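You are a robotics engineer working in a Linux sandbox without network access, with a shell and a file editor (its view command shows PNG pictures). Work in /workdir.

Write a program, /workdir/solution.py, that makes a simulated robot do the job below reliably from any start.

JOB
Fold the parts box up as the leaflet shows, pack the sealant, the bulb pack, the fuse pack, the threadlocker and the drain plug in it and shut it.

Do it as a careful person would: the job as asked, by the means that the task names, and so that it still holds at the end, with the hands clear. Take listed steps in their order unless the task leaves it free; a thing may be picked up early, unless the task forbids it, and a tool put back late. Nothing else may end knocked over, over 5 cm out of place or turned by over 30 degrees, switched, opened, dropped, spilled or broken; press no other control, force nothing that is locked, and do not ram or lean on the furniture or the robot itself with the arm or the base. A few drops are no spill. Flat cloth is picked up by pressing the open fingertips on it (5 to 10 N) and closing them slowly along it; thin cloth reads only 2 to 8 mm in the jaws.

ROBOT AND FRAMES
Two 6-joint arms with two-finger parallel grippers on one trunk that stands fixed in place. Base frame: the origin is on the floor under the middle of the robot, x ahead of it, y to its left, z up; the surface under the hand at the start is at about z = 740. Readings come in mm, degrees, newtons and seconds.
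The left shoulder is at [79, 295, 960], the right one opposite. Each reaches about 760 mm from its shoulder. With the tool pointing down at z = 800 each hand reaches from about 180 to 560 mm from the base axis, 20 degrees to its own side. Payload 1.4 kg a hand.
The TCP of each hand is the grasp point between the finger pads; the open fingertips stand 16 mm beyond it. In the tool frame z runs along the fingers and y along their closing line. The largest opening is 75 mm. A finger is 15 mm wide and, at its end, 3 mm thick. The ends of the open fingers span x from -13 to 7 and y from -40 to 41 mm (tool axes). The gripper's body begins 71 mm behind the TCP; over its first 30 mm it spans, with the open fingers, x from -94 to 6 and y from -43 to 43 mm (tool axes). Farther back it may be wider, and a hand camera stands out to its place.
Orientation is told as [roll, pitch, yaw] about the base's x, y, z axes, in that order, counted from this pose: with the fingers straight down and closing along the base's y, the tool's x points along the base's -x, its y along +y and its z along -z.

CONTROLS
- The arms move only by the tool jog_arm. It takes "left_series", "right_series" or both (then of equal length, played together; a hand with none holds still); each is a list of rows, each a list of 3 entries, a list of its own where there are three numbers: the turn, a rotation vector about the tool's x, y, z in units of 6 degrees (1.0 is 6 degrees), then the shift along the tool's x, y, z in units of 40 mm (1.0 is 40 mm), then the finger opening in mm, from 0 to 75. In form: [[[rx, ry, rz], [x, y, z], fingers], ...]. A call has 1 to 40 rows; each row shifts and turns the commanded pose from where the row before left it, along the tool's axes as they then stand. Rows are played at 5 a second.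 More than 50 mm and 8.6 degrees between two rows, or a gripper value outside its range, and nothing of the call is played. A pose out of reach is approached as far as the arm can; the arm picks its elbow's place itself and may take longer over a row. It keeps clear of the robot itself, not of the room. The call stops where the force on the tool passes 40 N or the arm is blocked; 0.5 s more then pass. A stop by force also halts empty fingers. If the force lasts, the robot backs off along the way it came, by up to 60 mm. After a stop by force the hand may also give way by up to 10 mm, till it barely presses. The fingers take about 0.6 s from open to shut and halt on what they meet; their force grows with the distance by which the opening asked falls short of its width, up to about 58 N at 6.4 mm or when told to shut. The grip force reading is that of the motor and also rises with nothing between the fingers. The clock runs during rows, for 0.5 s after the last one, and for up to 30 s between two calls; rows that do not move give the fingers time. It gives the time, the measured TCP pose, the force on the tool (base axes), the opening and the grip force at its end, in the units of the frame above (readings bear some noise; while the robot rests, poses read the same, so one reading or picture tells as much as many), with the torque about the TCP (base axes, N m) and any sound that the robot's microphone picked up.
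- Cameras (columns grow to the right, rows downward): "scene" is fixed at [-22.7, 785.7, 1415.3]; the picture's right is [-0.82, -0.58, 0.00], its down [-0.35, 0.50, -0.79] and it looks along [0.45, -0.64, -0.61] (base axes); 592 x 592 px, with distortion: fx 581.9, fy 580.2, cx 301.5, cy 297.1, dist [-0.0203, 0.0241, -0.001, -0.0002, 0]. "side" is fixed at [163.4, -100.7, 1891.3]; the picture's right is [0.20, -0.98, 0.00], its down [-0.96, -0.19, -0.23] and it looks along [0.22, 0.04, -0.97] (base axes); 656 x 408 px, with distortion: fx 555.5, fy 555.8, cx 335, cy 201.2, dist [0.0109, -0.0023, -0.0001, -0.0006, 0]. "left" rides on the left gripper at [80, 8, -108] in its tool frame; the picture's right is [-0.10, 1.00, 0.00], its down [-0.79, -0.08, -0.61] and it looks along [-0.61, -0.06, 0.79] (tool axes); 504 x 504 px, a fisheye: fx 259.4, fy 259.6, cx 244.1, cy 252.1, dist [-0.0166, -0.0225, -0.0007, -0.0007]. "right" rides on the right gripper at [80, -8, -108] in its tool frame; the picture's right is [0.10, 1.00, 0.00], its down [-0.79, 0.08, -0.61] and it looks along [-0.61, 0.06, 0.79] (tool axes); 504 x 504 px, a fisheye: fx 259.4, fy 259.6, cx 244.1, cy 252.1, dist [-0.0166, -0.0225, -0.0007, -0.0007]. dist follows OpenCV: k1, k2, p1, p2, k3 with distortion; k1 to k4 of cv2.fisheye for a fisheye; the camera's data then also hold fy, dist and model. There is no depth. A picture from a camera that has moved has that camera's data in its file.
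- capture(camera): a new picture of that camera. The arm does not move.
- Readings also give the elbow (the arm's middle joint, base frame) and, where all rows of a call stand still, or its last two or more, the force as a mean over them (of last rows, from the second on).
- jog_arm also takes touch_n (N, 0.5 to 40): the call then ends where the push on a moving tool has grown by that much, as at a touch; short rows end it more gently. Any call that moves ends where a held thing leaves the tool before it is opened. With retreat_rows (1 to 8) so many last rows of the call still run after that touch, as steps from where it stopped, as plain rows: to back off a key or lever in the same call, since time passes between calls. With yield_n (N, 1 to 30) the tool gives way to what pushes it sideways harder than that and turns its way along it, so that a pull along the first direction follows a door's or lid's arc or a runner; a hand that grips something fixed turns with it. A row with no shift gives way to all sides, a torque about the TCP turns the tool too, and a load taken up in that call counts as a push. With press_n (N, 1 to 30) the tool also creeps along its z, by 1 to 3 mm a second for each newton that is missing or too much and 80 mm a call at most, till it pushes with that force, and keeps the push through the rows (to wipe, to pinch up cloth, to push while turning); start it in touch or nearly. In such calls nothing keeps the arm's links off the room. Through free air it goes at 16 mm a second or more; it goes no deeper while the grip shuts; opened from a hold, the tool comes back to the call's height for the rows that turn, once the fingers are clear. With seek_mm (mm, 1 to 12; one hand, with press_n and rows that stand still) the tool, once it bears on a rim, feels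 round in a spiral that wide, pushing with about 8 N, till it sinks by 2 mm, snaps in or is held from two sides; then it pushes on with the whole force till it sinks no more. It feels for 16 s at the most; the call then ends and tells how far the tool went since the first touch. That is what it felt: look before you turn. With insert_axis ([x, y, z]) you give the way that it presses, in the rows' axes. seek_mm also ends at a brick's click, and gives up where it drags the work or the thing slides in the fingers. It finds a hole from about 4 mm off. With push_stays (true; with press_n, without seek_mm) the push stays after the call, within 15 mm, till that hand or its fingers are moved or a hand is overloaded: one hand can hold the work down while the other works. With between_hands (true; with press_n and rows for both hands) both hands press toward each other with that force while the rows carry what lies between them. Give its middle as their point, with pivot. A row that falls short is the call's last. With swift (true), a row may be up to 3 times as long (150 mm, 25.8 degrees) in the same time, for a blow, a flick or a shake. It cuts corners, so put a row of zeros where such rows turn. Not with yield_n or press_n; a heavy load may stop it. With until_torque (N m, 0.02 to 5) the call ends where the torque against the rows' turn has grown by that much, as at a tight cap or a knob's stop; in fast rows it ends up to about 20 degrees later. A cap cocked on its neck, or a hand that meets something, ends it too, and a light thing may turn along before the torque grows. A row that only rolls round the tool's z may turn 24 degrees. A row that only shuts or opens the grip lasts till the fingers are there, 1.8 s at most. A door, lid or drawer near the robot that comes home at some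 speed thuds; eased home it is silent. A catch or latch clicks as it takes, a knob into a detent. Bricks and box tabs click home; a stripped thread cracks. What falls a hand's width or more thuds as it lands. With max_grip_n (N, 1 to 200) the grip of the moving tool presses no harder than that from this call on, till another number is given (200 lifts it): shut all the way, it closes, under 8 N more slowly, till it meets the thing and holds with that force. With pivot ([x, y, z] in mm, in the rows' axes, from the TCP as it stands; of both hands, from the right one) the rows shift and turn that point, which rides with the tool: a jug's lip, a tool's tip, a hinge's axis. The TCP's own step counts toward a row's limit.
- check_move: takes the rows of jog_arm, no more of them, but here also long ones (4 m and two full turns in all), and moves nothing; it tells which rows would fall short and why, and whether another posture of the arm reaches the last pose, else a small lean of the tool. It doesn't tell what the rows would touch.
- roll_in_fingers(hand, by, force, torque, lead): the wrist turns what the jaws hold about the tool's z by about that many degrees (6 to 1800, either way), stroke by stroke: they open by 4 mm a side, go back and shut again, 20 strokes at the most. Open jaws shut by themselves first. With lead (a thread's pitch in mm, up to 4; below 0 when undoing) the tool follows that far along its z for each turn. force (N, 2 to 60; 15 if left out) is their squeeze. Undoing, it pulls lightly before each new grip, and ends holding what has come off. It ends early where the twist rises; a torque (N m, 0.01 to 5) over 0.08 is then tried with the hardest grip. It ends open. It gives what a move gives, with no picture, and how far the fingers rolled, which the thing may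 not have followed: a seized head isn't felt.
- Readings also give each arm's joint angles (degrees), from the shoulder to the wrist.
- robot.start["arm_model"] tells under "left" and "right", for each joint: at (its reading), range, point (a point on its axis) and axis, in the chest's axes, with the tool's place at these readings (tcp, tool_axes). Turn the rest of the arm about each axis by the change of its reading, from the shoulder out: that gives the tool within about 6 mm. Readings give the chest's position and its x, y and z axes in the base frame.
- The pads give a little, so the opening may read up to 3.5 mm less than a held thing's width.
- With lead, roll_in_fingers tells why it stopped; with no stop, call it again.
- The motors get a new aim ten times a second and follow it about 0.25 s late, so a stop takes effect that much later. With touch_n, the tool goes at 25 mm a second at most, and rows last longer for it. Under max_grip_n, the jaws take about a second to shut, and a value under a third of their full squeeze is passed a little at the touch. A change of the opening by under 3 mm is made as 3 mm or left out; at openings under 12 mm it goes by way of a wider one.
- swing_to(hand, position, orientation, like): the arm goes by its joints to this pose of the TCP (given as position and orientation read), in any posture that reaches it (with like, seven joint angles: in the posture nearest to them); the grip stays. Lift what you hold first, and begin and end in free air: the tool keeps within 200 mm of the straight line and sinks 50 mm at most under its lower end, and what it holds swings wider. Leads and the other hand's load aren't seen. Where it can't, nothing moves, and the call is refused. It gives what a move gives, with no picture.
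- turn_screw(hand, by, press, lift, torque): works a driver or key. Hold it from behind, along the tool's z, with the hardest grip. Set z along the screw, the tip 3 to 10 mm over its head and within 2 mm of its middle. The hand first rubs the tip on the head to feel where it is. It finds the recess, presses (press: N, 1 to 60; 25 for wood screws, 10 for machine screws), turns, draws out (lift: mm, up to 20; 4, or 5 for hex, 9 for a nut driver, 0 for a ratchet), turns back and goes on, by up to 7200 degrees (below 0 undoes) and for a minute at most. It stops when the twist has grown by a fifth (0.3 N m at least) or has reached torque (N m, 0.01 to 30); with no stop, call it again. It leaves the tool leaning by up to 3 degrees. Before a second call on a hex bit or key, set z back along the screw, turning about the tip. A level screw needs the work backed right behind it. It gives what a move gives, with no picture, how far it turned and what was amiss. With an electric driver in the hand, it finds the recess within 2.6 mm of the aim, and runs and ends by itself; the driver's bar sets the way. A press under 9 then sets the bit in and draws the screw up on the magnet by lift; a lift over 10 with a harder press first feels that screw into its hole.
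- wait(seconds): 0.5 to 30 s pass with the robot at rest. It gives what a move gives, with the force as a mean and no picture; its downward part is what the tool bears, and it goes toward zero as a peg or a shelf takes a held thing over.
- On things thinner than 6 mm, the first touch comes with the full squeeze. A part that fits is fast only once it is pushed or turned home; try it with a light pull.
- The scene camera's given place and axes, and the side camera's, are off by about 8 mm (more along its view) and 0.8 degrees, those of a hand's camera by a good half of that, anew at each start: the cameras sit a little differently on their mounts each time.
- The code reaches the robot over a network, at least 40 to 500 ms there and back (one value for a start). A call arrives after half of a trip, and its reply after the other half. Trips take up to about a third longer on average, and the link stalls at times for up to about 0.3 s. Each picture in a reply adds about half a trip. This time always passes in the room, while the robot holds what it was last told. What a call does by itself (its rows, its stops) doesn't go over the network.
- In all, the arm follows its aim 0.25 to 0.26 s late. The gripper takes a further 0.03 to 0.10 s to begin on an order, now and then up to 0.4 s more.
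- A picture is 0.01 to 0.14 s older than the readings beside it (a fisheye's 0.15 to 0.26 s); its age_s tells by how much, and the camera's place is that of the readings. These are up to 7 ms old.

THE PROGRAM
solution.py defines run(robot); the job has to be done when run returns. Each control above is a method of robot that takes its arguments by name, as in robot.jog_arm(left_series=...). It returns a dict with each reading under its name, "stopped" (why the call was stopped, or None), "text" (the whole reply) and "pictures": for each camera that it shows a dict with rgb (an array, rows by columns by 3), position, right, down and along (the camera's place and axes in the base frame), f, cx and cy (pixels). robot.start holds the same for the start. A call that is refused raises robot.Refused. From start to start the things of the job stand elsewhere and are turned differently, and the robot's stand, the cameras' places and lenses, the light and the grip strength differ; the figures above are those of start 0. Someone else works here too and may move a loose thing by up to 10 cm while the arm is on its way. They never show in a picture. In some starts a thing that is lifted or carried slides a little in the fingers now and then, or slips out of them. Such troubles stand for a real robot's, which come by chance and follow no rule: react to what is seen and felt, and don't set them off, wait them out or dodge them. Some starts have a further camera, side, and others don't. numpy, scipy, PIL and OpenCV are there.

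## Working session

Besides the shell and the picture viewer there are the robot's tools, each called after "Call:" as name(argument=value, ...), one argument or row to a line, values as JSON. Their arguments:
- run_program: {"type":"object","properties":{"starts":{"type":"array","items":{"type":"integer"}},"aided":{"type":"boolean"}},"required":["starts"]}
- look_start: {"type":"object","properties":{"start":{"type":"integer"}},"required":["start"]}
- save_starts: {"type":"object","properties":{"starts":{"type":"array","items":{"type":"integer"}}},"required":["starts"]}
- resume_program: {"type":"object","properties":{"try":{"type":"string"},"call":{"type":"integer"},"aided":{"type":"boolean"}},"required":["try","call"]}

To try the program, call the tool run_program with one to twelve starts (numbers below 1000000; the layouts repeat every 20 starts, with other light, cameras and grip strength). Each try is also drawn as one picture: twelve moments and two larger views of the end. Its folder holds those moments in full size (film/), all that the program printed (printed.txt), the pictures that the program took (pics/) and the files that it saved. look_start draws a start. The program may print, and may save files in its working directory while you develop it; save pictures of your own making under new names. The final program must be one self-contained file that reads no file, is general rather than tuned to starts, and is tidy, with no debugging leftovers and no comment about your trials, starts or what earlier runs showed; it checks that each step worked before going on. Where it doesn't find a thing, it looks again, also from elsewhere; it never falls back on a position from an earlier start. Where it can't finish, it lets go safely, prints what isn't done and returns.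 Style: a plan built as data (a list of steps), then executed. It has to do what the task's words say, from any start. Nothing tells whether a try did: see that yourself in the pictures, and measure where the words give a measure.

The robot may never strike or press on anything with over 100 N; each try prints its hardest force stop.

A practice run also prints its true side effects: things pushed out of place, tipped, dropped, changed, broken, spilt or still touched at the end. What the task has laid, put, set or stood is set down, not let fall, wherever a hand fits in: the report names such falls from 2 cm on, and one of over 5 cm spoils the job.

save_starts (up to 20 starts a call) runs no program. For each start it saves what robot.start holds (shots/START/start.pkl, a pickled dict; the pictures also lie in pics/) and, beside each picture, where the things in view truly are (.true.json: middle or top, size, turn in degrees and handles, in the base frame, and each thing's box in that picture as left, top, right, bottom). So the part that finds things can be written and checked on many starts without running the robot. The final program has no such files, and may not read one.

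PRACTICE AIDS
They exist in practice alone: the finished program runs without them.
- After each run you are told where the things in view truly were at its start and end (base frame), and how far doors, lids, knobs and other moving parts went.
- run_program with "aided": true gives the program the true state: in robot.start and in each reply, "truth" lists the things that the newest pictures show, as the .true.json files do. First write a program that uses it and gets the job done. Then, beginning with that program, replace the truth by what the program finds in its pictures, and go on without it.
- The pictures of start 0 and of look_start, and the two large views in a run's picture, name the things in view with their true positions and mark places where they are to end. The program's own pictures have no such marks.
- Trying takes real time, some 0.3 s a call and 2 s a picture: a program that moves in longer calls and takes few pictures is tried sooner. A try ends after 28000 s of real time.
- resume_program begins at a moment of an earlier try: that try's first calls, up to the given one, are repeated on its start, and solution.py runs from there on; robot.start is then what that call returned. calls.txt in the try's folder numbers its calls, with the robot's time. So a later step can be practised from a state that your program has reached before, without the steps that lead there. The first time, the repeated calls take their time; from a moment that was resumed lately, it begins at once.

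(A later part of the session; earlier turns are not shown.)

```bash
cd /workdir/dev && python - <<'E'
from ed import *
sub('p8','"near", "lift the flap"),','"near", Need("lift the flap", {"flap": 14})),')
E
cd /workdir && grep -n "lift the flap" src/p8_plan.py; cat dev/dj.py | head -120; tail -40 runs/112_start198/notes.txt | cut -c1-260
```

```text
73:         [{"flap": (0, 110)}], {"flap": 55}, "near", Need("lift the flap", {"flap": 14})),
"""development wrapper: logs, truth comparison, resume, dry runs"""
from lib import *
import glob,copy,traceback,time,builtins
import lib
NOTES=[]
def note(*a): NOTES.append(' '.join(str(x) for x in a))
def r1(v): return np.round(v).astype(int).tolist() if np.ndim(v) else int(round(v))
class Tap2(Tap):
    def __init__(s,r): super().__init__(r);s.truth={};s.fresh={};s.base=0;s.clock=0
    def __getattr__(s,n):
        def f(**k):
            r=getattr(s.r,n)(**k);s.clock=r.get('clock',s.clock)
            q={a:b for a,b in r.items() if a!='text'}
            if n=='capture':
                q['pictures']={c:dict(p,rgb=cv2.imencode('.jpg',p['rgb'],[1,97,cv2.IMWRITE_JPEG_SAMPLING_FACTOR,cv2.IMWRITE_JPEG_SAMPLING_FACTOR_444])[1]) for c,p in r['pictures'].items()}
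                s.fresh={t['name']:t for t in r.get('truth',[])};s.truth.update(s.fresh)
            fr=[f'{f.name}:{f.lineno}' for f in traceback.extract_stack() if f.name not in('move','travel','f','play','track','<module>')][-1]
            s.log.append((n,dict(k,at=fr,extra=s.extra() if s.extra else None),q))
            if r.get('heard'): note('   SOUND',s.n,r['heard'])
            if r.get('stopped'): note('   STOP',s.n,fr,r['stopped'][:150])
            return r
        return f
    @property
    def n(s): return s.base+len(s.log)-1
def sees(self,view,states,f=Bench.sees_box):
    tap=self.hands.robot;fits=[];fb=lib.fit_creases
    lib.fit_creases=lambda *a,**k:fits.append(fb(*a,**k)) or fits[-1]
    before=Box(self.box.pose,dict(self.box.angles))
    spans={n:v for s in states for n,v in s.items() if np.ndim(v)}
    try: ok=f(self,view,states)
    finally: lib.fit_creases=fb
    if len(fits)>1: note('     scores',[r1(edge_score(x.box,view)) for x in fits]);fits.sort(key=lambda x:edge_score(x.box,view))
    F=fits[-1];T=Box(self.box.pose);got=truth_into(T,tap.fresh.values());e=F.box.pose[:2,3]-T.pose[:2,3]
    tap.log[-1][1].update(before=before,spans=spans,states=states,after=F.box,ok=ok)
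    bad=[n for n in got if n in spans or abs(got[n]-F.box.angles[n])>5 and abs(F.box.angles[n]-before.angles[n])>3]
    if spans or not ok or bad or norm(e)>3.5:
        note(f"  #{tap.n} {'ok' if ok else 'NO'} {F.found}/{F.share:.2f}",*(['e',r1(e)] if norm(e)>2.5 else []),*[f"{short(n)}{F.box.angles[n]:.0f}"+(f"({got[n]:.0f})" if n in got else '')+(f"~{F.doubt[n]:.0f}" if F.doubt.get(n,0)>3 else '') for n in HINGED if n in spans or n in bad])
    return ok
def note_thing(self,name,quality,pose,f=Bench.note_thing):
    tap=self.hands.robot;ok=f(self,name,quality,pose)
    t=tap.truth.get(name);o=f"  #{tap.n} {name[:4]} {quality:.2f}"
    if ok:
        P=self.things[name];o+=f" at {r1(P[:2,3])}"
        if t: o+=f" e{r1(P[:2,3]-apply(frame(rz(t['yaw']),t['centre']),(KINDS[name].grip,0,0))[:2])} {wrapped(heading(P)-t['yaw'],180) if name!='drain plug' else 0:.0f}"
    elif t: o+=f" MISSED {r1(t['centre'])}"
    note(o)
    return ok
class DJ(Job):
    def attempt(s,step):
        tap=s.bench.hands.robot;i=PLAN.index(step)
        if not isinstance(tap.r,Fake):
            s.bench.hands.robot=None;hold=s.hold;s.hold=[k for k,v in vars(lib).items() if v is hold and k.isupper()][0] if hold else None
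            s.states=None;st=pickle.dumps(s);s.bench.hands.robot=tap;s.hold=hold;STATES[tap.n]=(i,st)
        b=s.bench.box
        note(f"[{i}] @{tap.n} t{tap.clock:.0f} {step.title}",*([r1(b.pose[:2,3]),r1(wrapped(heading(b.pose),180))] if b else []))
        ok=super().attempt(step)
        if step.title=='look round' and ok: note('  stand',r1(s.bench.fixtures[0].pose[:2,3]) if s.bench.fixtures[0].pose is not None else None,'edge',s.bench.table_edge,'station',r1(s.folder.station[:2,3]),{n[:4]:r1(p[:2,3]) for n,p in s.bench.things.items()})
        if not ok: note('  FAILED');FAILS.append(i)
        return ok
STATES={};FAILS=[]
def dev_run(robot,stop=None,resume=None,plan=None,finish=True):
    Bench.sees_box=sees;Bench.note_thing=note_thing;tap=Tap2(robot);index=0
    lib.print=lambda *a:note('  !',*a)
    if resume:
        run,call=resume;index,st=pickle.load(open(glob.glob(f'/workdir/runs/{run}')[0]+'/states.pkl','rb'))[call];job=pickle.loads(st);job.bench.hands.robot=tap
        for a in job.bench.arms.values(): a.__dict__.setdefault('adrift',True);a.__dict__.setdefault('shyness',0)
        if job.packer: job.packer.__dict__.setdefault('strays',{});job.packer.__dict__.setdefault('retakes',dict.fromkeys(KINDS,3))
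        if job.bench.box: job.bench.box.angles.setdefault('floor',0.0)
        job.bench.__dict__.setdefault('states',[])
        job.hold=getattr(lib,job.hold) if job.hold else None;tap.base=call
    else: job=DJ(tap)
    b=job.bench
    tap.extra=lambda:dict(arms={h:{k:getattr(a,k) for k in('sent','aim','lean','errors','read','width','opening','told_camera')} for h,a in b.arms.items()},box=b.box and Box(b.box.pose.copy(),dict(b.box.angles)),things=dict(b.things),fixtures=b.fixtures,edge=b.table_edge)
    left=None
    try:
        left=job.work(PLAN[index:stop]) if plan is None else plan(job)
        if finish: job.finish()
    except Exception: note(traceback.format_exc()[-900:]);print(NOTES[-1])
    finally:
        open('notes.txt','w').write('\n'.join(NOTES)+'\n');pickle.dump((tap.base,tap.log),open('log2.pkl','wb'));pickle.dump(STATES,open('states.pkl','wb'))
        print('fails',FAILS,'left',left and left[0].title,'t',round(tap.clock))
[21] @371 t892 fold up the flap [377, 41] 1
  #387 ok 141/0.85 e [-1, 2] flap62(64)
[22] @387 t923 pack the sealant [379, 41] 0
  #391 seal 0.72 at [379, -431] e[-6, -2] 1
  #400 ok 176/0.93 e [-1, 6]
  #409 ok 167/0.90 e [0, 6]
  #410 seal 0.51 at [375, -10] e[4, 3] 1
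[23] @410 t960 pack the bulb pack [380, 45] 1
  #412 bulb 0.83 at [500, -471] e[-4, 0] 1
  #422 ok 128/0.92 e [-1, 5]
  #431 ok 139/0.91 e [-1, 5]
  #432 bulb 0.74 at [383, 73] e[-2, 8] -1
[24] @432 t998 pack the fuse pack [379, 44] 1
  #434 fuse 0.53 at [664, -388] e[-4, -2] 1
  #444 fuse 0.71 at [521, -383] e[-2, -1] -1
  #446 fuse 0.81 at [523, -380] e[0, 2] 1
  #455 ok 144/0.88 e [-1, 7]
  #465 ok 139/0.85 e [0, 6]
  #466 fuse 0.54 at [338, 68] e[5, 6] -0
[25] @466 t1072 pack the threadlocker [380, 46] 1
  #469 thre 0.67 at [652, 366] e[0, 4] 5
  #479 thre 0.64 at [499, 376] e[-1, 2] 3
  #485 drai 0.79 at [592, 450] e[-2, 3] 0
  #487 thre 0.59 at [500, 374] e[0, 0] -3
  #507 thre 0.55 at [432, 28] e[-1, -6] 1
[26] @507 t1168 pack the drain plug [379, 37] 1
  #509 drai 0.90 at [592, 450] e[-2, 3] 0
  #529 drai 0.12 MISSED [336, 18, 754]
[27] @529 t1205 lift the lid [383, 34] 1
  #542 ok 103/0.79 e [-3, -1] BW13
[28] @542 t1242 raise the lid [382, 34] 1
  #548 NO 63/0.49 e [-23, -7] BW38
  #550 ok 182/0.87 BW40
[29] @550 t1270 tuck the lid in [385, 36] 2
     scores [58, 34]
  #583 ok 110/0.72 e [3, -3] BW88 lid87(90)
[30] @583 t1325 press the lid home [388, 32] 2
  #587 ok 114/0.76 e [4, -6]
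     scores [97, 57]
  #592 ok 179/0.91 e [2, 3] BW88 lid91(95)
```

```bash
cd /workdir && cat dev/dry2.py | head -80; cat dev/lg.py; ls runs/112_start198 runs/112_start198/film
```

```text
from dj import *
from gr1 import layout
STANDS={17:(516,-9,-2),9:(558,9,13),1:(573,-84,0),3:(585,-123,5),14:(588,126,-1),0:(600,120,14),16:(600,33,-16),5:(636,150,10),4:(657,0,0),18:(699,0,0),2:(708,0,0),10:(717,0,0)}
EDGE={18:288,2:240,5:240,10:240}
NOM={'wall top':20,'far side':(20,93),'near side':(20,93),'far wing':(20,98),'near wing':(20,98),'flap':(18,67)}
def dry(st,stop=None):
    I=layout(st);r=Fake(st);tap=Tap(r);tap.clock=0;tap.n=0;job=Job(tap);b=job.bench
    def survey():
        t=I['parts box'];P=frame(rz(t['yaw']),[*t['centre'][:2],740])
        if abs(t['yaw'])>90: P=P@np.diag([-1.,1,1,1])
        for a in b.arms.values(): b.go_to(a,*LOOKOUT)
        b.box=Box(P);x,y,w=STANDS.get(st,(720,0,0));b.fixtures=stand_blocks(frame(rz(w),(x,y,740)));b.table_edge=EDGE.get(st,189)
        b.things.update({n:frame(rz(I[n]['yaw']),[*I[n]['centre'][:2],740])@frame(None,KINDS[n].grip*X) for n in KINDS if n in I});checked(b)
    b.survey=survey;b.measure=lambda *a:None;Packer.look_for=lambda *a,**k:None;Packer.holds=lambda *a:True;Packer.lies_well=lambda *a:True
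    oc=Packer.carry;od=Packer.draw_nearer
    def carry(s,name,c,goal): print('  carry',name[:4],c.arm.name[0],c.pitch,c.roll,r1(s.things[name][:2,3]),'->',r1(goal[:2,3]));return oc(s,name,c,goal)
    def draw(s,name): a=r1(s.things[name][:2,3]);od(s,name);print('  draw',name[:4],a,r1(s.things[name][:2,3]))
    Packer.carry=carry;Packer.draw_nearer=draw;t=time.time()
    for i,step in enumerate(PLAN[:stop]):
        try:
            if isinstance(step,Chore):
                if step.how and step.how[0] not in b.things: continue
                getattr(job,step.action)(*step.how)
                if i==1: print('==',st,'station',r1(b.box.pose[:2,3]))
                continue
            if step.action is Folder.lift_lid or 1: job.fold(step)
        except Trouble as e: print('  TROUBLE',i,step.title,e,[(f.name,f.lineno) for f in traceback.extract_tb(e.__traceback__)][2:5]);job.recover()
        if isinstance(step,Chore): continue
        A=b.box.angles;n=step.how.get('name')
        if step.action is Folder.break_crease: A[n]=20
        elif step.action is Folder.fold_over:
            A[n]={'flap':67}.get(n,95)
            if 'side' in n: A[n[:-4]+'front ear']=A[n[:-4]+'back ear']=-40
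        elif step.action is Folder.fold_ear: A[f"{step.how['side']} {step.how['end']} ear"]=87
        else: A.update({'raise_front':{'front wall':49,'inner wall':24},'break_wall_top':{'front wall':54,'inner wall':31},'roll_front':LOCKED,'swing_back':{'back wall':5},'lift_lid':{'back wall':15},'raise_back':{'back wall':41,'lid':10},'shut_lid':{'back wall':88,'lid':92,'flap':90}}.get(step.action.__name__,{}))
    job.finish();Packer.carry=oc;Packer.draw_nearer=od;print('  robot',round(r.t),'cpu',round(time.time()-t))
if __name__=='__main__':
    for st in sys.argv[1:]: dry(int(st))
"""lg.py run lo hi : jog calls;  lg.py run lo hi pics [W]: pictures with fitted edges"""
from dj import *
from vt import draw,sheet
def load2(run):
    d=sorted(glob.glob('/workdir/runs/'+run) or glob.glob('/workdir/runs/'+run+'*'))[-1];base,log=pickle.load(open(d+'/log2.pkl','rb'));return {base+i:e for i,e in enumerate(log) if i}
def arms_of(k,r=None):
    out={}
    for h,x in k['extra']['arms'].items():
        a=Arm.__new__(Arm);a.name=h;a.side=SIDE[h];a.__dict__.update(x);a.load=NO_BALLS;a.usual=joints_for(a.side,frame(FINGERS_DOWN,(345,295*a.side,935)))[0];a.set_errors(x['errors']);out[h]=a
        if r and h+'_position' in r: a.note(r)
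    return out
def view_at(e):
    n,k,r=e;A=arms_of(k);a=A[k['camera']];p=dict(r['pictures'][a.name]);p['rgb']=cv2.imdecode(p['rgb'],1)
    a.read=joints_for(a.side,camera_pose(p)@inverse(a.told_camera))[0]
    return view_of(Shot(a,p,{x:(x.read,x.width) for x in A.values()}))
def truth_box(e):
    T=Box(e[1]['extra']['box'].pose,dict(e[1]['extra']['box'].angles));T.angles.update(truth_into(T,e[2].get('truth',[])));return T
if __name__=='__main__':
    L=load2(sys.argv[1]);lo,hi=int(sys.argv[2]),int(sys.argv[3]);ims=[]
    for i in range(lo,hi+1):
        if i not in L: continue
        n,k,r=L[i]
        if len(sys.argv)>4:
            if n=='capture' and k['camera'] in SIDE:
                W=int(sys.argv[5]) if len(sys.argv)>5 else 400;v=view_at(L[i])
                if sys.argv[4]=='raw':
                    m=cv2.resize(v.lens['rgb'][::-1,::-1,::-1],(W,W),interpolation=cv2.INTER_CUBIC).copy();cv2.putText(m,str(i),(5,18),0,.6,(0,255,255),2);ims.append(m)
                else: ims.append(draw(v,k.get('after') or k['extra']['box'],W,str(i)))
        elif n=='jog_arm':
            A=arms_of(k,r);B=inverse(k['extra']['box'].pose)
            for h,a in A.items():
                if h+'_series' in k:
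                    T=B@a.pose;f=apply(T,[fingertip(1,a.width),fingertip(-1,a.width)]);m=apply(T,fingertip())-apply(B@a.aim,fingertip())
                    print(i,k['at'],h[0],len(k[h+'_series']),np.round(f[0],1),np.round(f[1],1),'miss',r1(m),'F',r1(B[:3,:3]@a.force),'w',a.width,r[h+'_finger_force'],(r['stopped'] or '')[:60],[str(v)[:90] for q,v in r.items() if 'reach' in q] or '',r.get('heard',''))
        elif n=='capture':
            T=Box(k['extra']['box'].pose);g=truth_into(T,r.get('truth',[]));print(i,'cap',k['camera'][0],'true',r1(T.pose[:2,3]),r1(heading(T.pose)),'est',np.round(k.get('after',k['extra']['box']).pose[:3,3],1),{short(n):r1(v) for n,v in g.items() if abs(v)>2})
    if ims: sheet(ims,min(len(ims),1600//ims[0].shape[0]))
runs/112_start198:
calls.txt
film
film.png
log2.pkl
notes.txt
pics
printed.txt
solution.py
states.pkl

runs/112_start198/film:
00_0s.png
01_44s.png
02_84s.png
03_153s.png
04_222s.png
05_320s.png
06_457s.png
07_641s.png
08_879s.png
09_1028s.png
10_1203s.png
11_1360s.png
```

```bash
cd /workdir/dev && python lg.py 112_start198 580 593 | cut -c1-230; python lg.py 112_start198 583 592 raw 400; python notable.py 112 2>&1 | cut -c1-200 | head -70
```

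```text
580 shut_lid:1817 r 3 [-19.7 -72.8  90.8] [-12.5  -2.5  68.2] miss [2, -2, 4] F [-3, 3, 0] w 74.2 0.1   
581 shut_lid:1817 r 1 [-22.7 -72.1  86. ] [-15.3  -1.5  64.3] miss [0, -1, 0] F [3, -2, 2] w 74.2 0.0   
582 shut_lid:1824 r 10 [-11.  -74.7 123.6] [-11.  -53.3 123.7] miss [-1, 1, 1] F [-4, 8, -1] w 21.4 0.1   
583 cap r true [385, 35] 1 est [387.6  32.  736.1] {'FFE': 90, 'flap': 89, 'FW': 90, 'IW': 179, 'lid': 90, 'FWi': 97, 'FS': 90, 'NFE': 90}
584 free_front:1508 l 14 [  39.4 -141.2   54. ] [  39.3 -133.3   65.4] miss [-1, 2, -1] F [-6, 3, 2] w 13.9 0.0   
585 go_to:1190 l 18 [ -48.2 -305.9  197.1] [ -48.7 -292.   197.1] miss [0, 1, -3] F [2, 1, 2] w 13.9 0.0   
586 approach:1342 r 3 [-10.3 -76.4 122.4] [-10.3 -55.  122.3] miss [-1, 0, 0] F [1, -2, 1] w 21.4 0.1   
587 cap r true [385, 35] 1 est [388.7  29.3 739.3] {'flap': 89, 'lid': 90, 'IW': 179, 'FW': 90, 'NFE': 90, 'FFE': 90, 'NWi': 95, 'NS': 90}
588 press_lid:1834 r 4 [-10.8 -75.5  84.9] [-10.7 -54.1  84.9] miss [-1, 1, 2] F [-1, -1, 2] w 21.4 0.0   
589 press_lid:1836 r 10 [-14.8 -71.9  54.4] [-14.6 -50.6  54.8] miss [-5, 4, -4] F [-2, 1, 11] w 21.4 0.1   
590 press_lid:1839 r 10 [-10.9 -74.2 129.1] [-10.9 -52.8 129.3] miss [-1, 2, -3] F [-1, 1, -3] w 21.4 0.1   
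592 cap r true [385, 35] 1 est [386.6  38.2 743.4] {'lid': 95, 'IW': 179, 'FW': 90, 'flap': 85, 'NFE': 90, 'FFE': 90, 'NWi': 95, 'NS': 90}
593 back_off:1197 l 3 [ -49.2 -299.4  197.1] [ -49.6 -285.5  197.1] miss [0, 1, -3] F [4, 1, 0] w 13.9 0.0   
== 112_start144
[17] @336 t756 press the tabs home [375, -34] 0
   SOUND 340 click, click
[23] @440 t961 pack the bulb pack [376, -31] -1
  #461 bulb 0.68 at [378, -46] e[-1, 7] 1
[25] @484 t1029 pack the threadlocker [376, -32] -1
  #506 thre 0.54 at [428, -40] e[0, -9] -3
[26] @506 t1066 pack the drain plug [375, -36] -1
  #527 drai 0.55 at [327, -23] e[-1, -8] 0
   IW21(19) FS20(18) FWi10(11) FWi28(26) flap19(18) FS97(95) NWi20(16) NS16(13) NS27(24) NS96(95) FBE86(86) NBE87(88) FFE88(87) NFE87(86) FW39(49) IW40(24) FW43(49) FW50(50) IW35(29) FW90(90) IW180(17
== 112_start163
[15] @256 t656 break the crease of the wall top [371, -43] -
  #266 NO 142/0.82 FW50(50) IW30(30)~12
[17] @296 t724 press the tabs home [369, -43] -1
   SOUND 302 click, click
[25] @457 t1065 pack the threadlocker [370, -43] -1
  #479 thre 0.57 at [425, -49] e[1, -7] -0
   IW21(20) FS19(17) FWi24(18) flap21(19) FS97(95) NWi17(17) NS21(16) NS96(95) FBE86(86) NBE87(87) FFE87(86) NFE88(87) FW43(49) IW33(24) FW50(50) IW30(30) FW90(90) IW180(179) FW90(90) IW180(179) flap2
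== 112_start171
[0] @0 t0 look round
  #42 seal 0.61 at [670, -289] e[-34, 12] -1
[17] @303 t723 press the tabs home [379, -27] 0
   SOUND 307 click, click
[22] @380 t886 pack the sealant [381, -26] -1
  #384 seal 0.74 at [681, -298] e[-23, 4] -1
  #386 seal 0.75 at [689, -300] e[-15, 1] -1
  #412 seal 0.50 at [377, 31] e[-8, 2] -3
[23] @412 t944 pack the bulb pack [379, -24] 0
  #433 bulb 0.53 at [381, -40] e[-2, 7] -0
   IW23(21) FS19(17) FWi16(14) FWi31(28) flap18(18) FS97(96) NWi21(17) NS17(14) NS27(24) NS96(95) FBE87(86) NBE87(87) FFE87(86) NFE87(87) FW48(51) IW29(24) FW51(51) IW29(30) FW90(90) IW180(179) FW90(9
== 112_start176
[5] @130 t292 lift the flap [368, -30] 0
  #138 ok 77/0.89 e [-7, 2] flap19(18)~4
[16] @282 t667 roll the inner wall in [373, -30] 2
   SOUND 306 click, click
[18] @319 t722 fold up the back wall [372, -29] 2
  #338 NO 58/0.45 e [-5, 4] BW6 flap22(18)~4
[25] @463 t983 pack the threadlocker [373, -29] 1
  #485 thre 0.61 at [427, -33] e[1, -9] -1
[26] @485 t1019 pack the drain plug [372, -33] 0
  #507 drai 0.52 at [325, -19] e[-1, -8] 0
[27] @507 t1056 lift the lid [372, -34] 0
  #522 ok 105/0.69 e [-10, 9] BW14
[28] @522 t1093 raise the lid [364, -19] 0
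  #528 NO 81/0.55 e [-1, 4] BW37
   IW21(19) FS18(17) FWi19(18) FS97(95) NWi19(17) NS19(15) NS27(25) NS96(95) FBE86(86) NBE88(87) FFE87(86) NFE87(87) FW48(49) IW22(23) FW50(50) IW29(30) FW90(90) IW180(179) FW90(90) IW180(179) NWi97(9
== 112_start193
[17] @324 t867 press the tabs home [367, -41] -1
   SOUND 328 click, click
[25] @464 t1193 pack the threadlocker [368, -40] -1
   STOP 475 set_down:2037 stopped in row 27 (left hand): the held thing left the tool; the commanded pose is now the measured one
  ! While trying to pack the threadlocker: a move was cut short: stopped in row 27 (left hand): the held thing left the tool; the commanded pose is now the measured one.
  FAILED
[25] @477 t1227 pack the threadlocker [368, -40] -1
  #507 thre 0.60 at [423, -47] e[-1, -7] -2
   IW22(20) FS14(13) FS28(26) FWi18(19) flap20(20) FS96(95) NWi19(18) NS19(15) NS29(26) NS96(95) FBE86(86) NBE87(87) FFE86(86) NFE87(87) FW45(50) IW33(24) FW51(51) IW25(28) FW90(90) IW180(179) FW90(90
== 112_start198
[5] @102 t278 lift the flap [373, 32] 0
  #111 ok 78/0.89 e [-7, -2] flap19(19)~4
[17] @305 t747 press the tabs home [380, 38] 0
   SOUND 311 click, click
[23] @410 t960 pack the bulb pack [380, 45] 1
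  #432 bulb 0.74 at [383, 73] e[-2, 8] -1
[24] @432 t998 pack the fuse pack [379, 44] 1
  #455 ok 144/0.88 e [-1, 7]
[26] @507 t1168 pack the drain plug [379, 37] 1
  #529 drai 0.12 MISSED [336, 18, 754]
[28] @542 t1242 raise the lid [382, 34] 1
  #548 NO 63/0.49 e [-23, -7] BW38
   IW20(19) FS19(17) FWi20(18) FS96(95) NWi23(17) NS18(12) NS28(24) NS96(95) FBE87(86) NBE87(87) FFE87(86) NFE87(87) FW41(48) IW37(24) FW50(50) IW29(29) FW90(90) IW180(179) FW90(90) IW180(179) flap17(
```

View /workdir/runs/112_start198/film.png

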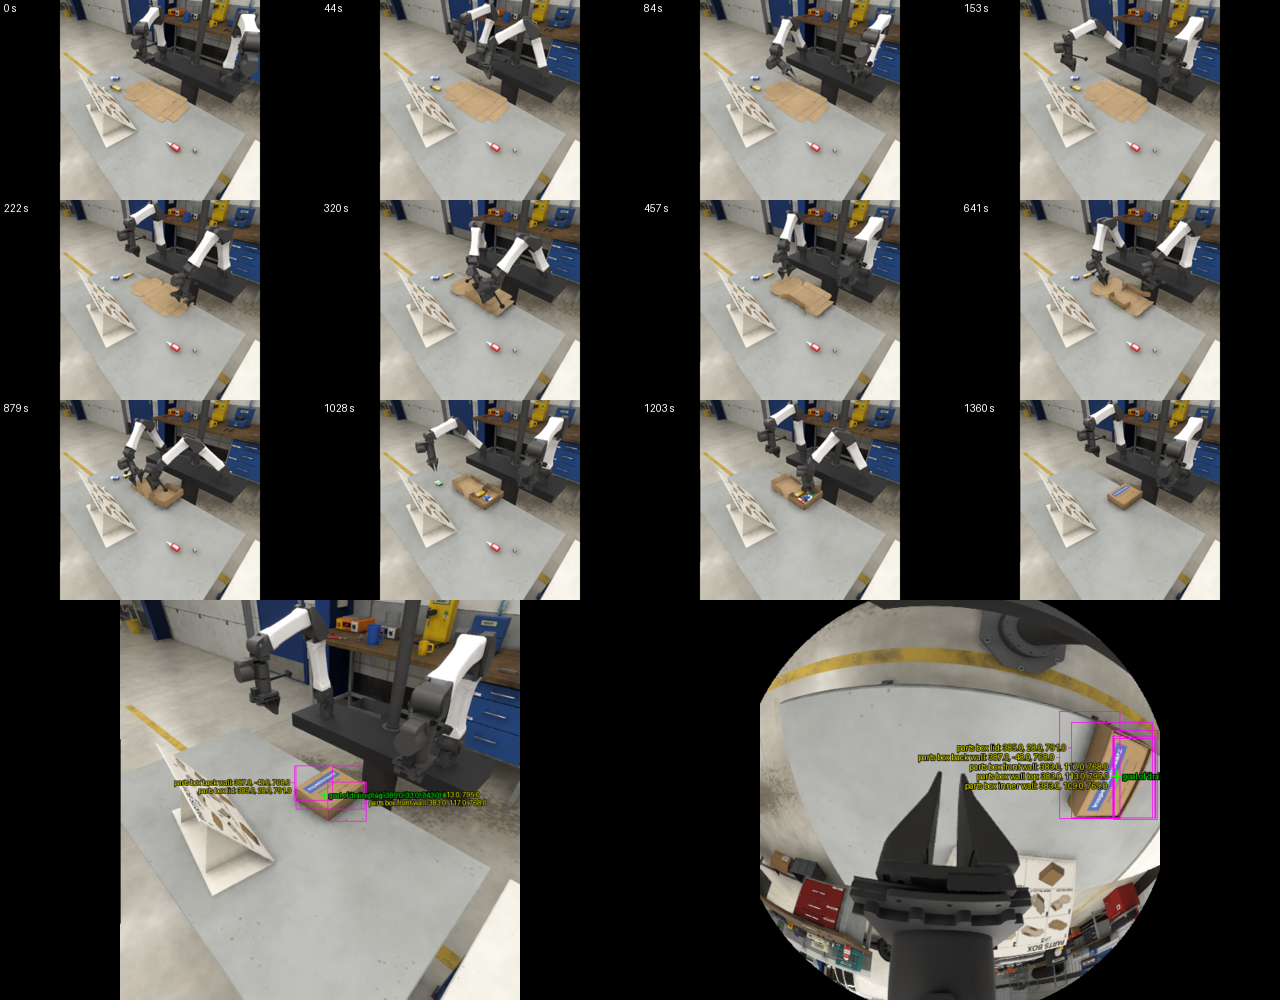

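```bash
cd /workdir && dev/use.sh final && (python -m pyflakes solution.py 2>&1 | head; python - <<'E'
import ast,builtins,re
src=open('/workdir/solution.py').read();t=ast.parse(src)
names=[n.id for n in ast.walk(t) if isinstance(n,ast.Name) and isinstance(n.ctx,ast.Load)]+[n.attr for n in ast.walk(t) if isinstance(n,ast.Attribute)]
from collections import Counter
c=Counter(names)
for n in ast.walk(t):
    if isinstance(n,(ast.FunctionDef,ast.ClassDef)) and not c[n.name] and not n.name.startswith('__'): print('unused def',n.name)
for n in t.body:
    if isinstance(n,ast.Assign):
        for x in ast.walk(n.targets[0]):
            if isinstance(x,ast.Name) and not c[x.id]: print('unused const',x.id)
    if isinstance(n,(ast.Import,ast.ImportFrom)):
        for a in n.names:
            if not c[a.asname or a.name]: print('unused import',a.name)
print(max(map(len,src.splitlines())),[l for l in src.splitlines() if re.search(r'open\(|truth|pickle|start \d|run \d|debug',l)])
import solution as S
for s in S.PLAN:
    assert s.needs is None or (isinstance(s.needs,S.Need) and s.needs.title in S.STEPS and all(k in S.FLAT for k in s.needs.kept)),s
    if isinstance(s,S.Fold): assert all(k in S.FLAT for k in s.kept) and all(k in S.FLAT for st in s.states for k in st)
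print(len(S.PLAN))
E
)
```

```text
2353 solution.py
python3.13: No module named pyflakes
unused def run
unused def look_round
135 []
31
```

```bash
cd /workdir && cat src/p3_vision.py
```

```text
# ---------------------------------------------------------------- pictures

def camera_pose(picture):
    axes = np.array([picture["right"], picture["down"], picture["along"]], float).T
    return frame(Rotation.from_matrix(axes).as_matrix(), picture["position"])


def unit(vectors):
    return vectors / (np.linalg.norm(vectors, axis=-1, keepdims=True) + 1e-9)


def small_move(values, centre=np.zeros(3)):
    """A shift and a turn about `centre`, from six numbers."""
    R = turn(values[3:])
    return frame(R, centre - R @ centre + values[:3])


class View:
    """A picture, where it was taken from, and the balls of the robot that stand in its way."""

    def __init__(self, picture, pose, balls):
        self.lens, self.pose, self.eye = picture, pose, pose[:3, 3]
        self.balls = balls[np.linalg.norm(balls[:, :3] - self.eye, axis=1) > balls[:, 3] + 22]
        rgb = cv2.GaussianBlur(picture["rgb"].astype(np.float32), (0, 0), 0.6) + 8
        red, green, blue = np.log(rgb).transpose(2, 0, 1)
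        self.light, self.warm, self.green = np.log(rgb.mean(axis=2)), red - blue, green - (red + blue) / 2

    def pixels(self, points):
        x, y, z = np.moveaxis(apply(inverse(self.pose), points), -1, 0)
        k = self.lens["dist"]
        if self.lens["model"] == "fisheye":
            radius = np.hypot(x, y) + 1e-9
            angle = np.minimum(1.5, np.arctan2(radius, z))
            scale = angle * np.polyval([*k[3::-1], 1], angle ** 2) / radius
            u, v = x * scale, y * scale
        else:
            x, y = np.clip([x, y] / np.maximum(z, 1), -2, 2)
            square = x * x + y * y
            scale = np.polyval([k[4], k[1], k[0], 1], square)
            u = x * scale + 2 * k[2] * x * y + k[3] * (square + 2 * x * x)
            v = y * scale + 2 * k[3] * x * y + k[2] * (square + 2 * y * y)
        return np.stack([self.lens["f"] * u + self.lens["cx"], self.lens["fy"] * v + self.lens["cy"]], axis=-1)

    def shows(self, points):
        """Which of the points (n, 3) lie in the picture and are not hidden by the robot."""
        pixels, sight = self.pixels(points), points - self.eye
        far = np.linalg.norm(sight, axis=1)
        shown = ((pixels > 3) & (pixels < vec(*self.light.shape[::-1]) - 4)).all(axis=1)
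        shown &= sight @ self.pose[:3, 2] > 0.47 * far
        sight = sight / far[:, None]
        for *centre, radius in self.balls:
            along = sight @ (centre - self.eye)
            shown &= (along < 0) | (along > far + radius) | (norm(centre - self.eye) ** 2 - along ** 2 > (radius + 3) ** 2)
        return shown & ~self.hidden_by(points, *CHEST_PLATE)

    def hidden_by(self, points, low, high, pose=None):
        """Which of the points lie in or behind a block."""
        eye, points = (self.eye, points) if pose is None else (apply(inverse(pose), each) for each in (self.eye, points))
        first, last = np.sort([(corner - eye) / (points - eye + 1e-9) for corner in (low, high)], axis=0)
        return np.maximum(0, first.max(axis=1)) <= np.minimum(1, last.min(axis=1))

    @staticmethod
    def values(image, pixels):
        flat = pixels.reshape(len(pixels), -1, 2).astype(np.float32)
        return cv2.remap(image, flat, None, cv2.INTER_LINEAR, borderMode=cv2.BORDER_REPLICATE).reshape(pixels.shape[:-1])


# ---------------------------------------------------------------- finding the box by its edges

# How an edge shows: card against grey, a dashed cut, card against card, the dark line of a flat crease.
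OUTLINE, FLUTES, SHADE, CREASE = range(4)
PANEL_NAMES = list(PANELS)
Edges = namedtuple("Edges", "panel point along outward kind")


def rim_pieces(length=9.0):
    """Short pieces of every panel's rim: the panel, the panel joined on there or -1, the middle, the way out."""
    pieces = []
    for index, (name, panel) in enumerate(PANELS.items()):
        kin = [other for other in PANELS if other == panel.parent or PANELS[other].parent == name]
        for a, b in zip(panel.outline, np.roll(panel.outline, -1, axis=0)):
            count, out = int(norm(b - a) / length), unit(vec(b[1] - a[1], a[0] - b[0]))
            out = -out if inside_outline(((a + b) / 2 + 0.5 * out)[None], panel.outline)[0] else out
            for point in (a + (b - a) * (k + 0.5) / count for k in range(count)):
                joined = [other for other in kin if inside_outline((point + out)[None], PANELS[other].outline)[0]]
                pieces.append((index, PANEL_NAMES.index(joined[0]) if joined else -1, *point, CARD / 2, *out, 0))
    pieces = np.array(pieces)
    return pieces[:, 0].astype(int), pieces[:, 1].astype(int), pieces[:, 2:5], pieces[:, 5:]


RIM_PANEL, RIM_JOINED, RIM_POINT, RIM_OUT = rim_pieces()


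def placed(frames, panel, points, share=1.0):
    """Points (share 1) or directions (share 0) of panels, in the base frame."""
    return np.einsum("nij,nj->ni", frames[panel, :3, :3], points) + share * frames[panel, :3, 3]


def first_panel(frames, eye, points, skip=-1):
    """The first panel on the line of sight through each point, or -1, and how far beyond the point it lies."""
    far = np.linalg.norm(points - eye, axis=1)
    found, beyond = np.full(len(points), -1), np.full(len(points), np.inf)
    for index, panel in enumerate(PANELS.values()):
        start = apply(inverse(frames[index]), eye)
        sight = (points - eye) @ frames[index, :3, :3]
        share = (CARD / 2 - start[2]) / (sight[:, 2] + 1e-9)
        hit = start[:2] + share[:, None] * sight[:, :2]
        near = (hit > panel.outline.min(axis=0)).all(axis=1) & (hit < panel.outline.max(axis=0)).all(axis=1)
        near = np.flatnonzero(near & (share > 0) & ((share - 1) * far < beyond) & (index != skip))
        near = near[inside_outline(hit[near], panel.outline)]
        found[near], beyond[near] = index, (share[near] - 1) * far[near]
    return found, beyond


def visible_edges(frames, view):
    """The pieces of rim that the view should show, with the way to the outside of each in the picture."""
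    panel, joined, middle, out = RIM_PANEL, RIM_JOINED, RIM_POINT, RIM_OUT
    along = np.cross(Z, out)
    sight = view.eye - placed(frames, panel, middle)
    far = np.linalg.norm(sight, axis=1)
    facing, above = ((sight * placed(frames, panel, axis, 0)).sum(axis=1) / far for axis in (out, 0 * out + Z))
    face = np.where((facing > 0) == (above > 0), -1, 1)[:, None] * Z
    rim = middle + face * CARD / 2
    across = unit(np.cross(sight, placed(frames, panel, along, 0)))
    across *= np.sign((across * placed(frames, panel, out + face, 0)).sum(axis=1))[:, None]
    points = placed(frames, panel, rim)
    beside, depth = first_panel(frames, view.eye, points + 3.5 * across, panel)
    clear = view.shows(points) & view.shows(points + 4 * across) & (apply(inverse(frames[0]), points)[:, 2] > -6)
    clear &= (first_panel(frames, view.eye, points - 2 * across, panel)[1] > -3) & (depth > -3)
    flat = (joined > panel) & ((frames[panel, :3, 2] * frames[joined, :3, 2]).sum(axis=1) > 0.9)
    kinds = {OUTLINE: beside < 0,
             FLUTES: (joined < 0) & (abs(out[:, 0]) > 0.7) & (facing > 0.45) & (far < 1.7 * view.lens["f"]),
             SHADE: (beside >= 0) & (beside != joined) & (depth > 8) & ((facing < 0.2) | (abs(out[:, 0]) < 0.7)),
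             CREASE: flat & (above > 0.5) & (far < 1.2 * view.lens["f"])}
    picks = [np.flatnonzero(clear & kinds[kind]) for kind in kinds]
    kind, pick = np.repeat(list(kinds), list(map(len, picks))), np.concatenate(picks)
    outward = unit(view.pixels(points[pick] + across[pick]) - view.pixels(points[pick]))
    point = np.choose(kind[:, None], [rim[pick], middle[pick], rim[pick], middle[pick] + Z * CARD / 2])
    return Edges(panel[pick], point, along[pick], outward, kind)


def edge_strength(frames, view, edges, reach):
    """How much the picture looks like each edge, from 0 to 1, at steps of half a pixel across it."""
    centres, along = placed(frames, edges.panel, edges.point), placed(frames, edges.panel, edges.along, 0)
    line = view.pixels(centres[:, None] + np.linspace(-3.6, 3.6, 5)[:, None] * along[:, None])
    offsets = np.arange(-2 * reach - 8, 2 * reach + 9) / 2
    pixels = line[:, :, None] + offsets[:, None] * edges.outward[:, None, None]
    warm, light = view.values(view.warm, pixels).mean(axis=1), view.values(view.light, pixels)
    shade, dashes = light.mean(axis=1), light.std(axis=1)

    def at(profile, *steps):
        return np.mean([np.roll(profile, -step, axis=1)[:, 8:-8] for step in steps], axis=0)

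    strength = np.choose(edges.kind[:, None], [
        (at(warm, -3) - at(warm, 3)) / 0.3, (at(dashes, -1, 0, 1) - 0.02) / 0.1,
        abs(at(shade, -3) - at(shade, 3)) / 0.4, (at(shade, -8, 8) - at(shade, -1, 1)) / 0.12])
    return offsets[8:-8], np.tanh(np.maximum(0, strength))


def edge_score(box, view, reach=2):
    """How many pieces of rim the picture bears out, less a toll for each that it should show."""
    frames = box.frames()
    edges = visible_edges(frames, view)
    if not len(edges.kind):
        return 0.0
    return float((edge_strength(frames, view, edges, reach)[1].max(axis=1) - 0.3).sum())


Fit = namedtuple("Fit", "box doubt scatter found share")


def fit_box(box, view, leeway, reaches=(14, 9, 6, 4, 3)):
    """Moves the box and its creases until its edges lie on those in the picture.

    `leeway` tells how far each of the six pose numbers ("pose") and each named crease may be off. The fit
    holds the moved box, each crease's remaining doubt, the pose's covariance, the count of edges found
    and their share of those sought.
    """
    names = [name for name in leeway if name != "pose"]
    spread = vec(*leeway["pose"], *(leeway[name] for name in names))
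    centre = box.pose[:3, 3]

    def moved(values):
        changes = {name: box.angles[name] + change for name, change in zip(names, values[6:])}
        return Box(small_move(values[:6], centre) @ box.pose, box.angles | changes)

    values = np.zeros(len(spread))
    for reach in reaches:
        frames = moved(values).frames()
        edges = visible_edges(frames, view)
        if (edges.kind < SHADE).sum() < 10:
            return Fit(box, dict(zip(names, spread[6:])), np.diag(spread[:6] ** 2), 0, 0.0)
        offsets, strength = edge_strength(frames, view, edges, reach)
        here = view.pixels(placed(frames, edges.panel, edges.point))
        slopes = np.array([((view.pixels(placed(moved(values + 0.1 * step).frames(), edges.panel, edges.point)) - here)
                            * edges.outward).sum(axis=1) / 0.1 for step in np.eye(len(values))]).T
        inner = strength[:, 1:-1]
        peaks = np.where((inner >= strength[:, :-2]) & (inner > strength[:, 2:]) & (inner > 0.25), inner, 0)
        change, rows = np.zeros(len(values)), np.arange(len(peaks))
        for width in np.geomspace(reach, max(0.7, reach / 5), 8):
            off = offsets[1:-1] - (slopes @ change)[:, None]
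            best = (peaks ** 2 / (1 + (off / width) ** 2)).argmax(axis=1)
            miss = off[rows, best]
            weight = peaks[rows, best] ** 2 / (1 + (miss / width) ** 2) ** 2 * np.where(edges.kind < SHADE, 1, 0.4)
            weight /= max(1.5, width) ** 2
            normal = slopes.T @ (slopes * weight[:, None]) + np.diag(spread ** -2.0)
            change += np.linalg.solve(normal, slopes.T @ (weight * miss) - (values + change) / spread ** 2)
        values += change
    found = (peaks[rows, best] > 0) & (abs(miss) < 1.6)
    scatter = np.linalg.inv(normal)
    doubt = dict(zip(names, np.sqrt(np.diag(scatter))[6:]))
    return Fit(moved(values), doubt, scatter[:6, :6], int(found.sum()), float(found[edges.kind < SHADE].mean()))


def search_crease(box, view, name, low, high):
    """The angle of one crease that the picture bears out best."""
    angles = np.arange(low, high + 1, 2.5)
    scores = [edge_score(Box(box.pose, box.angles | {name: angle}), view) for angle in angles]
    return float(angles[np.argmax(scores)])


def fit_creases(box, view, state):
    """Fits the box to a view. `state` has, for each crease that has changed, its angle or the bounds of that."""
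    box = Box(box.pose, box.angles | {name: np.mean(angles) for name, angles in state.items()})
    sought = [name for name in state if np.ndim(state[name])]
    leeway = {name: 3 for name in box.loose_creases() if name not in state} | dict.fromkeys(sought, 15)
    leeway["pose"] = (12, 12, 1.5, 0.4, 0.4, 2.5)
    box = fit_box(box, view, leeway).box
    for name in sought * min(2, len(sought)):
        box.angles[name] = search_crease(box, view, name, *state[name])
    return fit_box(box, view, leeway, (5, 4, 3))


# ---------------------------------------------------------------- the table seen from above

Ground = namedtuple("Ground", "shown light warm green")


class Grid:
    """Points of the table at even steps, from `low` to `high`."""

    def __init__(self, low, high, step):
        self.step = step
        x, y = np.meshgrid(*(np.arange(a, b, step) for a, b in zip(low, high)), indexing="ij")
        self.points = np.dstack([x, y, np.full(x.shape, TABLE)])

    def laid(self, view, height=0.0):
        """The view laid onto the grid, at that height over the table."""
        points = self.points + height * Z
        shown = view.shows(points.reshape(-1, 3)).reshape(points.shape[:2]) & (unit(points - view.eye)[..., 2] < -0.25)
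        pixels = view.pixels(points)
        return Ground(shown, *(view.values(image, pixels) for image in (view.light, view.warm, view.green)))

    def ground(self, view, height=0.0):
        """The same, with the bare table's shade and colour taken out."""
        shown, *layers = self.laid(view, height)
        return Ground(shown, *(layer - bare for layer, bare in zip(layers, table_colour(view))))

    def stamp(self, shapes, half):
        """A picture of convex shapes (points from the middle, and a value), each drawn over those before."""
        count = int(half / self.step)
        picture = np.zeros((2 * count + 1, 2 * count + 1), np.float32)
        for points, value in shapes:
            corners = np.int32(16 * (points[:, 1::-1] / self.step + count))
            cv2.fillConvexPoly(picture, cv2.convexHull(corners), value, shift=4)
        return picture

    def best_match(self, pose, yaws, score_of):
        """Turns and shifts a pose to where `score_of` (a turned pose, to a score for each grid point) is highest."""
        best = -np.inf, pose
        for yaw in yaws:
            turned = about(pose[:3, 3], Z, yaw) @ pose
            score = score_of(turned)
            if score.max() > best[0]:
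                best = score.max(), frame(turned[:3, :3], self.points[np.unravel_index(score.argmax(), score.shape)])
        return best


WHOLE_TABLE = Grid((120, -690), (840, 690), 3.0)
FAR_TABLE = Grid((170, -621), (840, 621), 3.0)
SURE_TABLE = Grid((300, -520), (700, 520), 12.0)


def table_colour(view):
    """The bare table's shade and colour. Whatever the camera's cast, it is the coolest of the wide surfaces."""
    shown, *layers = SURE_TABLE.laid(view)
    if shown.sum() < 20:
        return 0, 0, 0
    warm, far = layers[1], np.linalg.norm(SURE_TABLE.points - view.eye, axis=2)
    grey = shown & (abs(warm - np.percentile(warm[shown], 15, method="nearest")) < 0.08)
    return [np.median(layer[grey & (far <= np.median(far[grey]))]) for layer in layers]


def matched(evidence, stamp):
    return cv2.filter2D(np.float32(evidence), -1, np.float32(stamp), borderType=cv2.BORDER_CONSTANT)


def shadow_of(points, view):
    """Where the lines of sight through the points meet the table."""
    sight = points - view.eye
    return view.eye + sight * ((TABLE - view.eye[2]) / np.minimum(sight[:, 2:], -20))


def corners_of(low, high):
    return np.array([[x, y, z] for x in (low[0], high[0]) for y in (low[1], high[1]) for z in (low[2], high[2])], float)


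def search_box(box, views, yaws):
    """The place on the table where the box's outline best covers what has the card's colour in the views."""
    grounds = [WHOLE_TABLE.ground(view) for view in views]
    cards = [np.where((g.warm > 0.25) & (g.warm < 1.0) & (abs(g.green) < 0.2), 1, -1) * g.shown for g in grounds]

    def score_of(pose):
        panels = [apply(T, np.pad(panel.outline, ((0, 0), (0, 1))))
                  for panel, T in zip(PANELS.values(), Box(pose, box.angles).frames())]
        stamps = [WHOLE_TABLE.stamp([(shadow_of(points, view) - pose[:3, 3], 1) for points in panels], 375) for view in views]
        return sum(map(matched, cards, stamps))

    return Box(WHOLE_TABLE.best_match(box.pose, yaws, score_of)[1], box.angles)


def middle_of(grounds, layer):
    """The median of one layer over the views that show each point."""
    stack = np.ma.array([layer(ground) for ground in grounds], mask=[~ground.shown for ground in grounds])
    return np.ma.median(stack, axis=0).filled(0)


def outlined(pose, near, far, half):
    return apply(pose, corners_of((near, -half, 0), (far, half, 0)))


STAND_HALF, STAND_LEAN, STAND_LENGTH = 212.0, 26.0, 305.0


def find_stand(views):
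    """The middle of the front edge of the leaflet's white stand, or None."""
    grounds = [WHOLE_TABLE.ground(view) for view in views]
    pale = np.clip(middle_of(grounds, lambda g: np.where(g.warm < 0.25, g.light + g.warm, 0)), -0.1, 0.3)

    def score_of(pose):
        shapes = [(outlined(pose, -12, 18, STAND_HALF + 25), -1), (outlined(pose, 1.5, 18, STAND_HALF), 1)]
        stamp = WHOLE_TABLE.stamp(shapes, 250)
        score = matched(pale, np.where(stamp > 0, 1 / (stamp > 0).sum(), stamp / (stamp < 0).sum()))
        return score * (WHOLE_TABLE.points[..., 0] > 400)

    score, pose = WHOLE_TABLE.best_match(np.eye(4), np.arange(-35, 36, 1.0), score_of)
    return pose if score > 0.09 else None


def find_table_edge(views):
    """The x of the table's near edge, where the warmer floor begins; 0 if it does not show."""
    grid = Grid((147, -500), (348, 500), 3.0)
    warm = middle_of([grid.ground(view) for view in views], lambda g: g.warm)
    step = np.median(warm[:-2] - warm[2:], axis=1)
    return grid.points[step.argmax() + 1, 0, 0] if step.max() > 0.02 else 0.0


# ---------------------------------------------------------------- the things to pack

# `hue` is the main colour as (warm, green). Each shape has its corners and what it shows of that hue
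# and of brightness, from -1 to 1. `grip` is where along its length the thing is taken.
# `upside_down` has the shapes of a thing that has fallen on its top.
Kind = namedtuple("Kind", "length width height hue shapes grip small upside_down", defaults=(0, False, None))


def slab(near, far, half, low, high):
    return corners_of((near, -half, low), (far, half, high))


def drum(radius, low, high):
    return np.array([[*(radius * vec(*cos_sin(angle))), z] for angle in range(0, 360, 30) for z in (low, high)])


def carton(length, width, height, hue, band):
    """A carton whose top has a band across one end and a bar code in a corner of the other; its bottom is plain."""
    x, y = length / 2, width / 2
    plain = [(slab(-x - 7, x + 7, y + 7, 0, height), -1, 0), (slab(-x, x, y, 0, height), 0.4, 0),
             (slab(-x, x, y, height, height), 1, 0)]
    printed = [(slab(-x, -0.4 * x, y, height, height), -0.5, band),
               (corners_of((0.5 * x, -0.78 * y, height), (0.9 * x, -0.14 * y, height)), -2, 0)]
    return Kind(length, width, height, hue, plain + printed, upside_down=plain)


KINDS = {
    "sealant": carton(105, 30, 22, (0.95, 0.36), -0.6),
    "bulb pack": carton(70, 36, 23, (-0.94, -0.06), 1),
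    "fuse pack": carton(60, 40, 18, (-0.19, 0.64), 1),
    "threadlocker": Kind(83, 32, 20, (0.94, -0.44), [
        (slab(-48, 16, 23, 2, 18), -1, 0), (slab(9, 38, 4.5, 8, 14), -0.5, 1.5), (slab(-41, 9, 15, 4, 17), 1, 0),
        (slab(-34, 0, 10, 20, 20), -0.3, 0.5)], -16),
    "drain plug": Kind(20, 20, 23, (0.4, -0.08), [
        (drum(17, 0, 20), -0.3, 0), (drum(10, 0, 9), 0, -0.5), (drum(10.5, 10.5, 11.5), 1.5, 0), (drum(6.5, 12, 23), -0.3, 0),
        (drum(6.5, 23, 23), -0.3, 0.7)], small=True)}


def hue_share(kind, ground):
    """How much of the thing's own colour each point of the ground has, from 0 to 1."""
    warm, green = np.array(kind.hue) / norm(kind.hue) ** 2
    along, across = ground.warm * warm + ground.green * green, ground.warm * green - ground.green * warm
    return np.clip(1.8 * (along - 2.5 * abs(across)), 0, 1)


def fit_thing(kind, views, near, yaw=None):
    """How well the thing fits near that point (and heading, if one is given), from 0 to 1, and its pose there."""
    views = sorted((view for view in views if view.shows(near[None])[0]), key=lambda view: norm(view.eye - near))[:3]
    if not views:
        return 0.0, None
    half = kind.length / 2 + 60
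    grid = Grid(near[:2] - half - 25, near[:2] + half + 25, 1.0 if kind.small else 1.5)
    grounds = [grid.ground(view) for view in views]
    layers = [(g.shown * (2 * hue_share(kind, g) - 1), g.shown * np.clip(g.light / 0.3, -1, 1)) for g in grounds]
    close = np.linalg.norm(grid.points[..., :2] - near[:2], axis=2) < 14 + kind.length / 5 * (yaw is None)

    def score_of(pose):
        score, best, bare = 0, 0, 0
        for view, (hue, light) in zip(views, layers):
            cast = [(shadow_of(apply(pose, corners), view) - pose[:3, 3], *rest) for corners, *rest in kind.shapes]
            hues, lights = (grid.stamp([(shape[0], shape[k]) for shape in cast], half) for k in (1, 2))
            score += matched(hue, hues) + matched(light, lights)
            best, bare = best + abs(hues).sum() + abs(lights).sum(), bare - hues.sum()
        return (score - bare) / (best - bare) * close

    pose = frame(rz(yaw or 0), (*near[:2], TABLE))
    if yaw is None and not kind.small:
        pose = grid.best_match(pose, range(0, 360, 15), score_of)[1]
    fit = grid.best_match(pose, [0] if kind.small else range(-10, 11, 2), score_of)
    if fit[0] < 0.55 and kind.upside_down:
        other = fit_thing(kind._replace(shapes=kind.upside_down, upside_down=None), views, near, yaw)
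        return other if other[0] > max(0.5, fit[0] + 0.15) else fit
    return fit


def search_thing(kind, views, grid, taken=(), tries=5):
    """The best fit of a thing among the spots of the grid that have its colour and none of it round them."""
    share = middle_of([grid.ground(view, 0.55 * kind.height) for view in views], lambda g: hue_share(kind, g))
    outer = kind.length / 2 + 14
    stamp = grid.stamp([(drum(outer + 12, 0, 0), -1), (drum(outer, 0, 0), 0), (drum(0.6 * kind.width, 0, 0), 1)], outer + 15)
    score = matched(share, np.where(stamp > 0, 1 / (stamp > 0).sum(), 3 * stamp / (stamp < 0).sum()))
    for middle, radius in taken:
        score[np.linalg.norm(grid.points - middle, axis=2) < radius] = 0
    best = 0.0, None
    for _ in range(tries):
        if score.max() < 0.02 or best[0] > 0.55:
            break
        spot = grid.points[np.unravel_index(score.argmax(), score.shape)]
        score[np.linalg.norm(grid.points - spot, axis=2) < outer] = 0
        quality, pose = fit_thing(kind, views, spot + Z * kind.height / 2)
        if quality > best[0] and all(norm(pose[:3, 3] - middle) > radius - 10 for middle, radius in taken):
            best = quality, pose
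    return best


def search_speck(views, grid, box, blocks):
    """How much the best spot off the blocks looks like a small steel thing that lies anyhow, and its pose.
    Such a thing is grey against the card and, with its shadow, dark against the table."""
    def spread(image, by, how):
        return how(image, size=2 * round(by / grid.step) + 1)

    odd, seen, shape = 0, 0, grid.points.shape[:2]
    for view, (on_card, height) in itertools.product(views, ((True, 13), (False, 3))):
        ground, behind = grid.ground(view, height), shadow_of((grid.points + height * Z).reshape(-1, 3), view)
        panel, beyond = first_panel(box.frames(), view.eye, behind)
        hidden = np.any([view.hidden_by(behind, low - 3, high + (3, 3, 1), pose) for low, high, pose in blocks], axis=0)
        plain = (((panel >= 0) == on_card) & (beyond > -25) & ~hidden).reshape(shape)
        plain = spread(plain, 3, ndimage.minimum_filter) & ground.shown
        if on_card:
            odd += plain * np.clip(1.6 - 4 * ground.warm, 0, 1)
        else:
            light = np.where(plain, ground.light, -9)
            around = spread(spread(light, 16, ndimage.maximum_filter), 16, ndimage.minimum_filter)
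            odd += plain * np.clip(4 * (around - light) - 0.3, 0, 1)
        seen += plain * 1.0
    disc = grid.stamp([(drum(11, 0, 0), 1)], 13)
    share = matched(odd, disc) / np.maximum(matched(seen, disc), 0.8 * disc.sum())
    ring = grid.stamp([(drum(30, 0, 0), 1), (drum(27, 0, 0), 0)], 32)
    return grid.best_match(frame(), [0], lambda _: share - ndimage.maximum_filter(share, footprint=ring))
```

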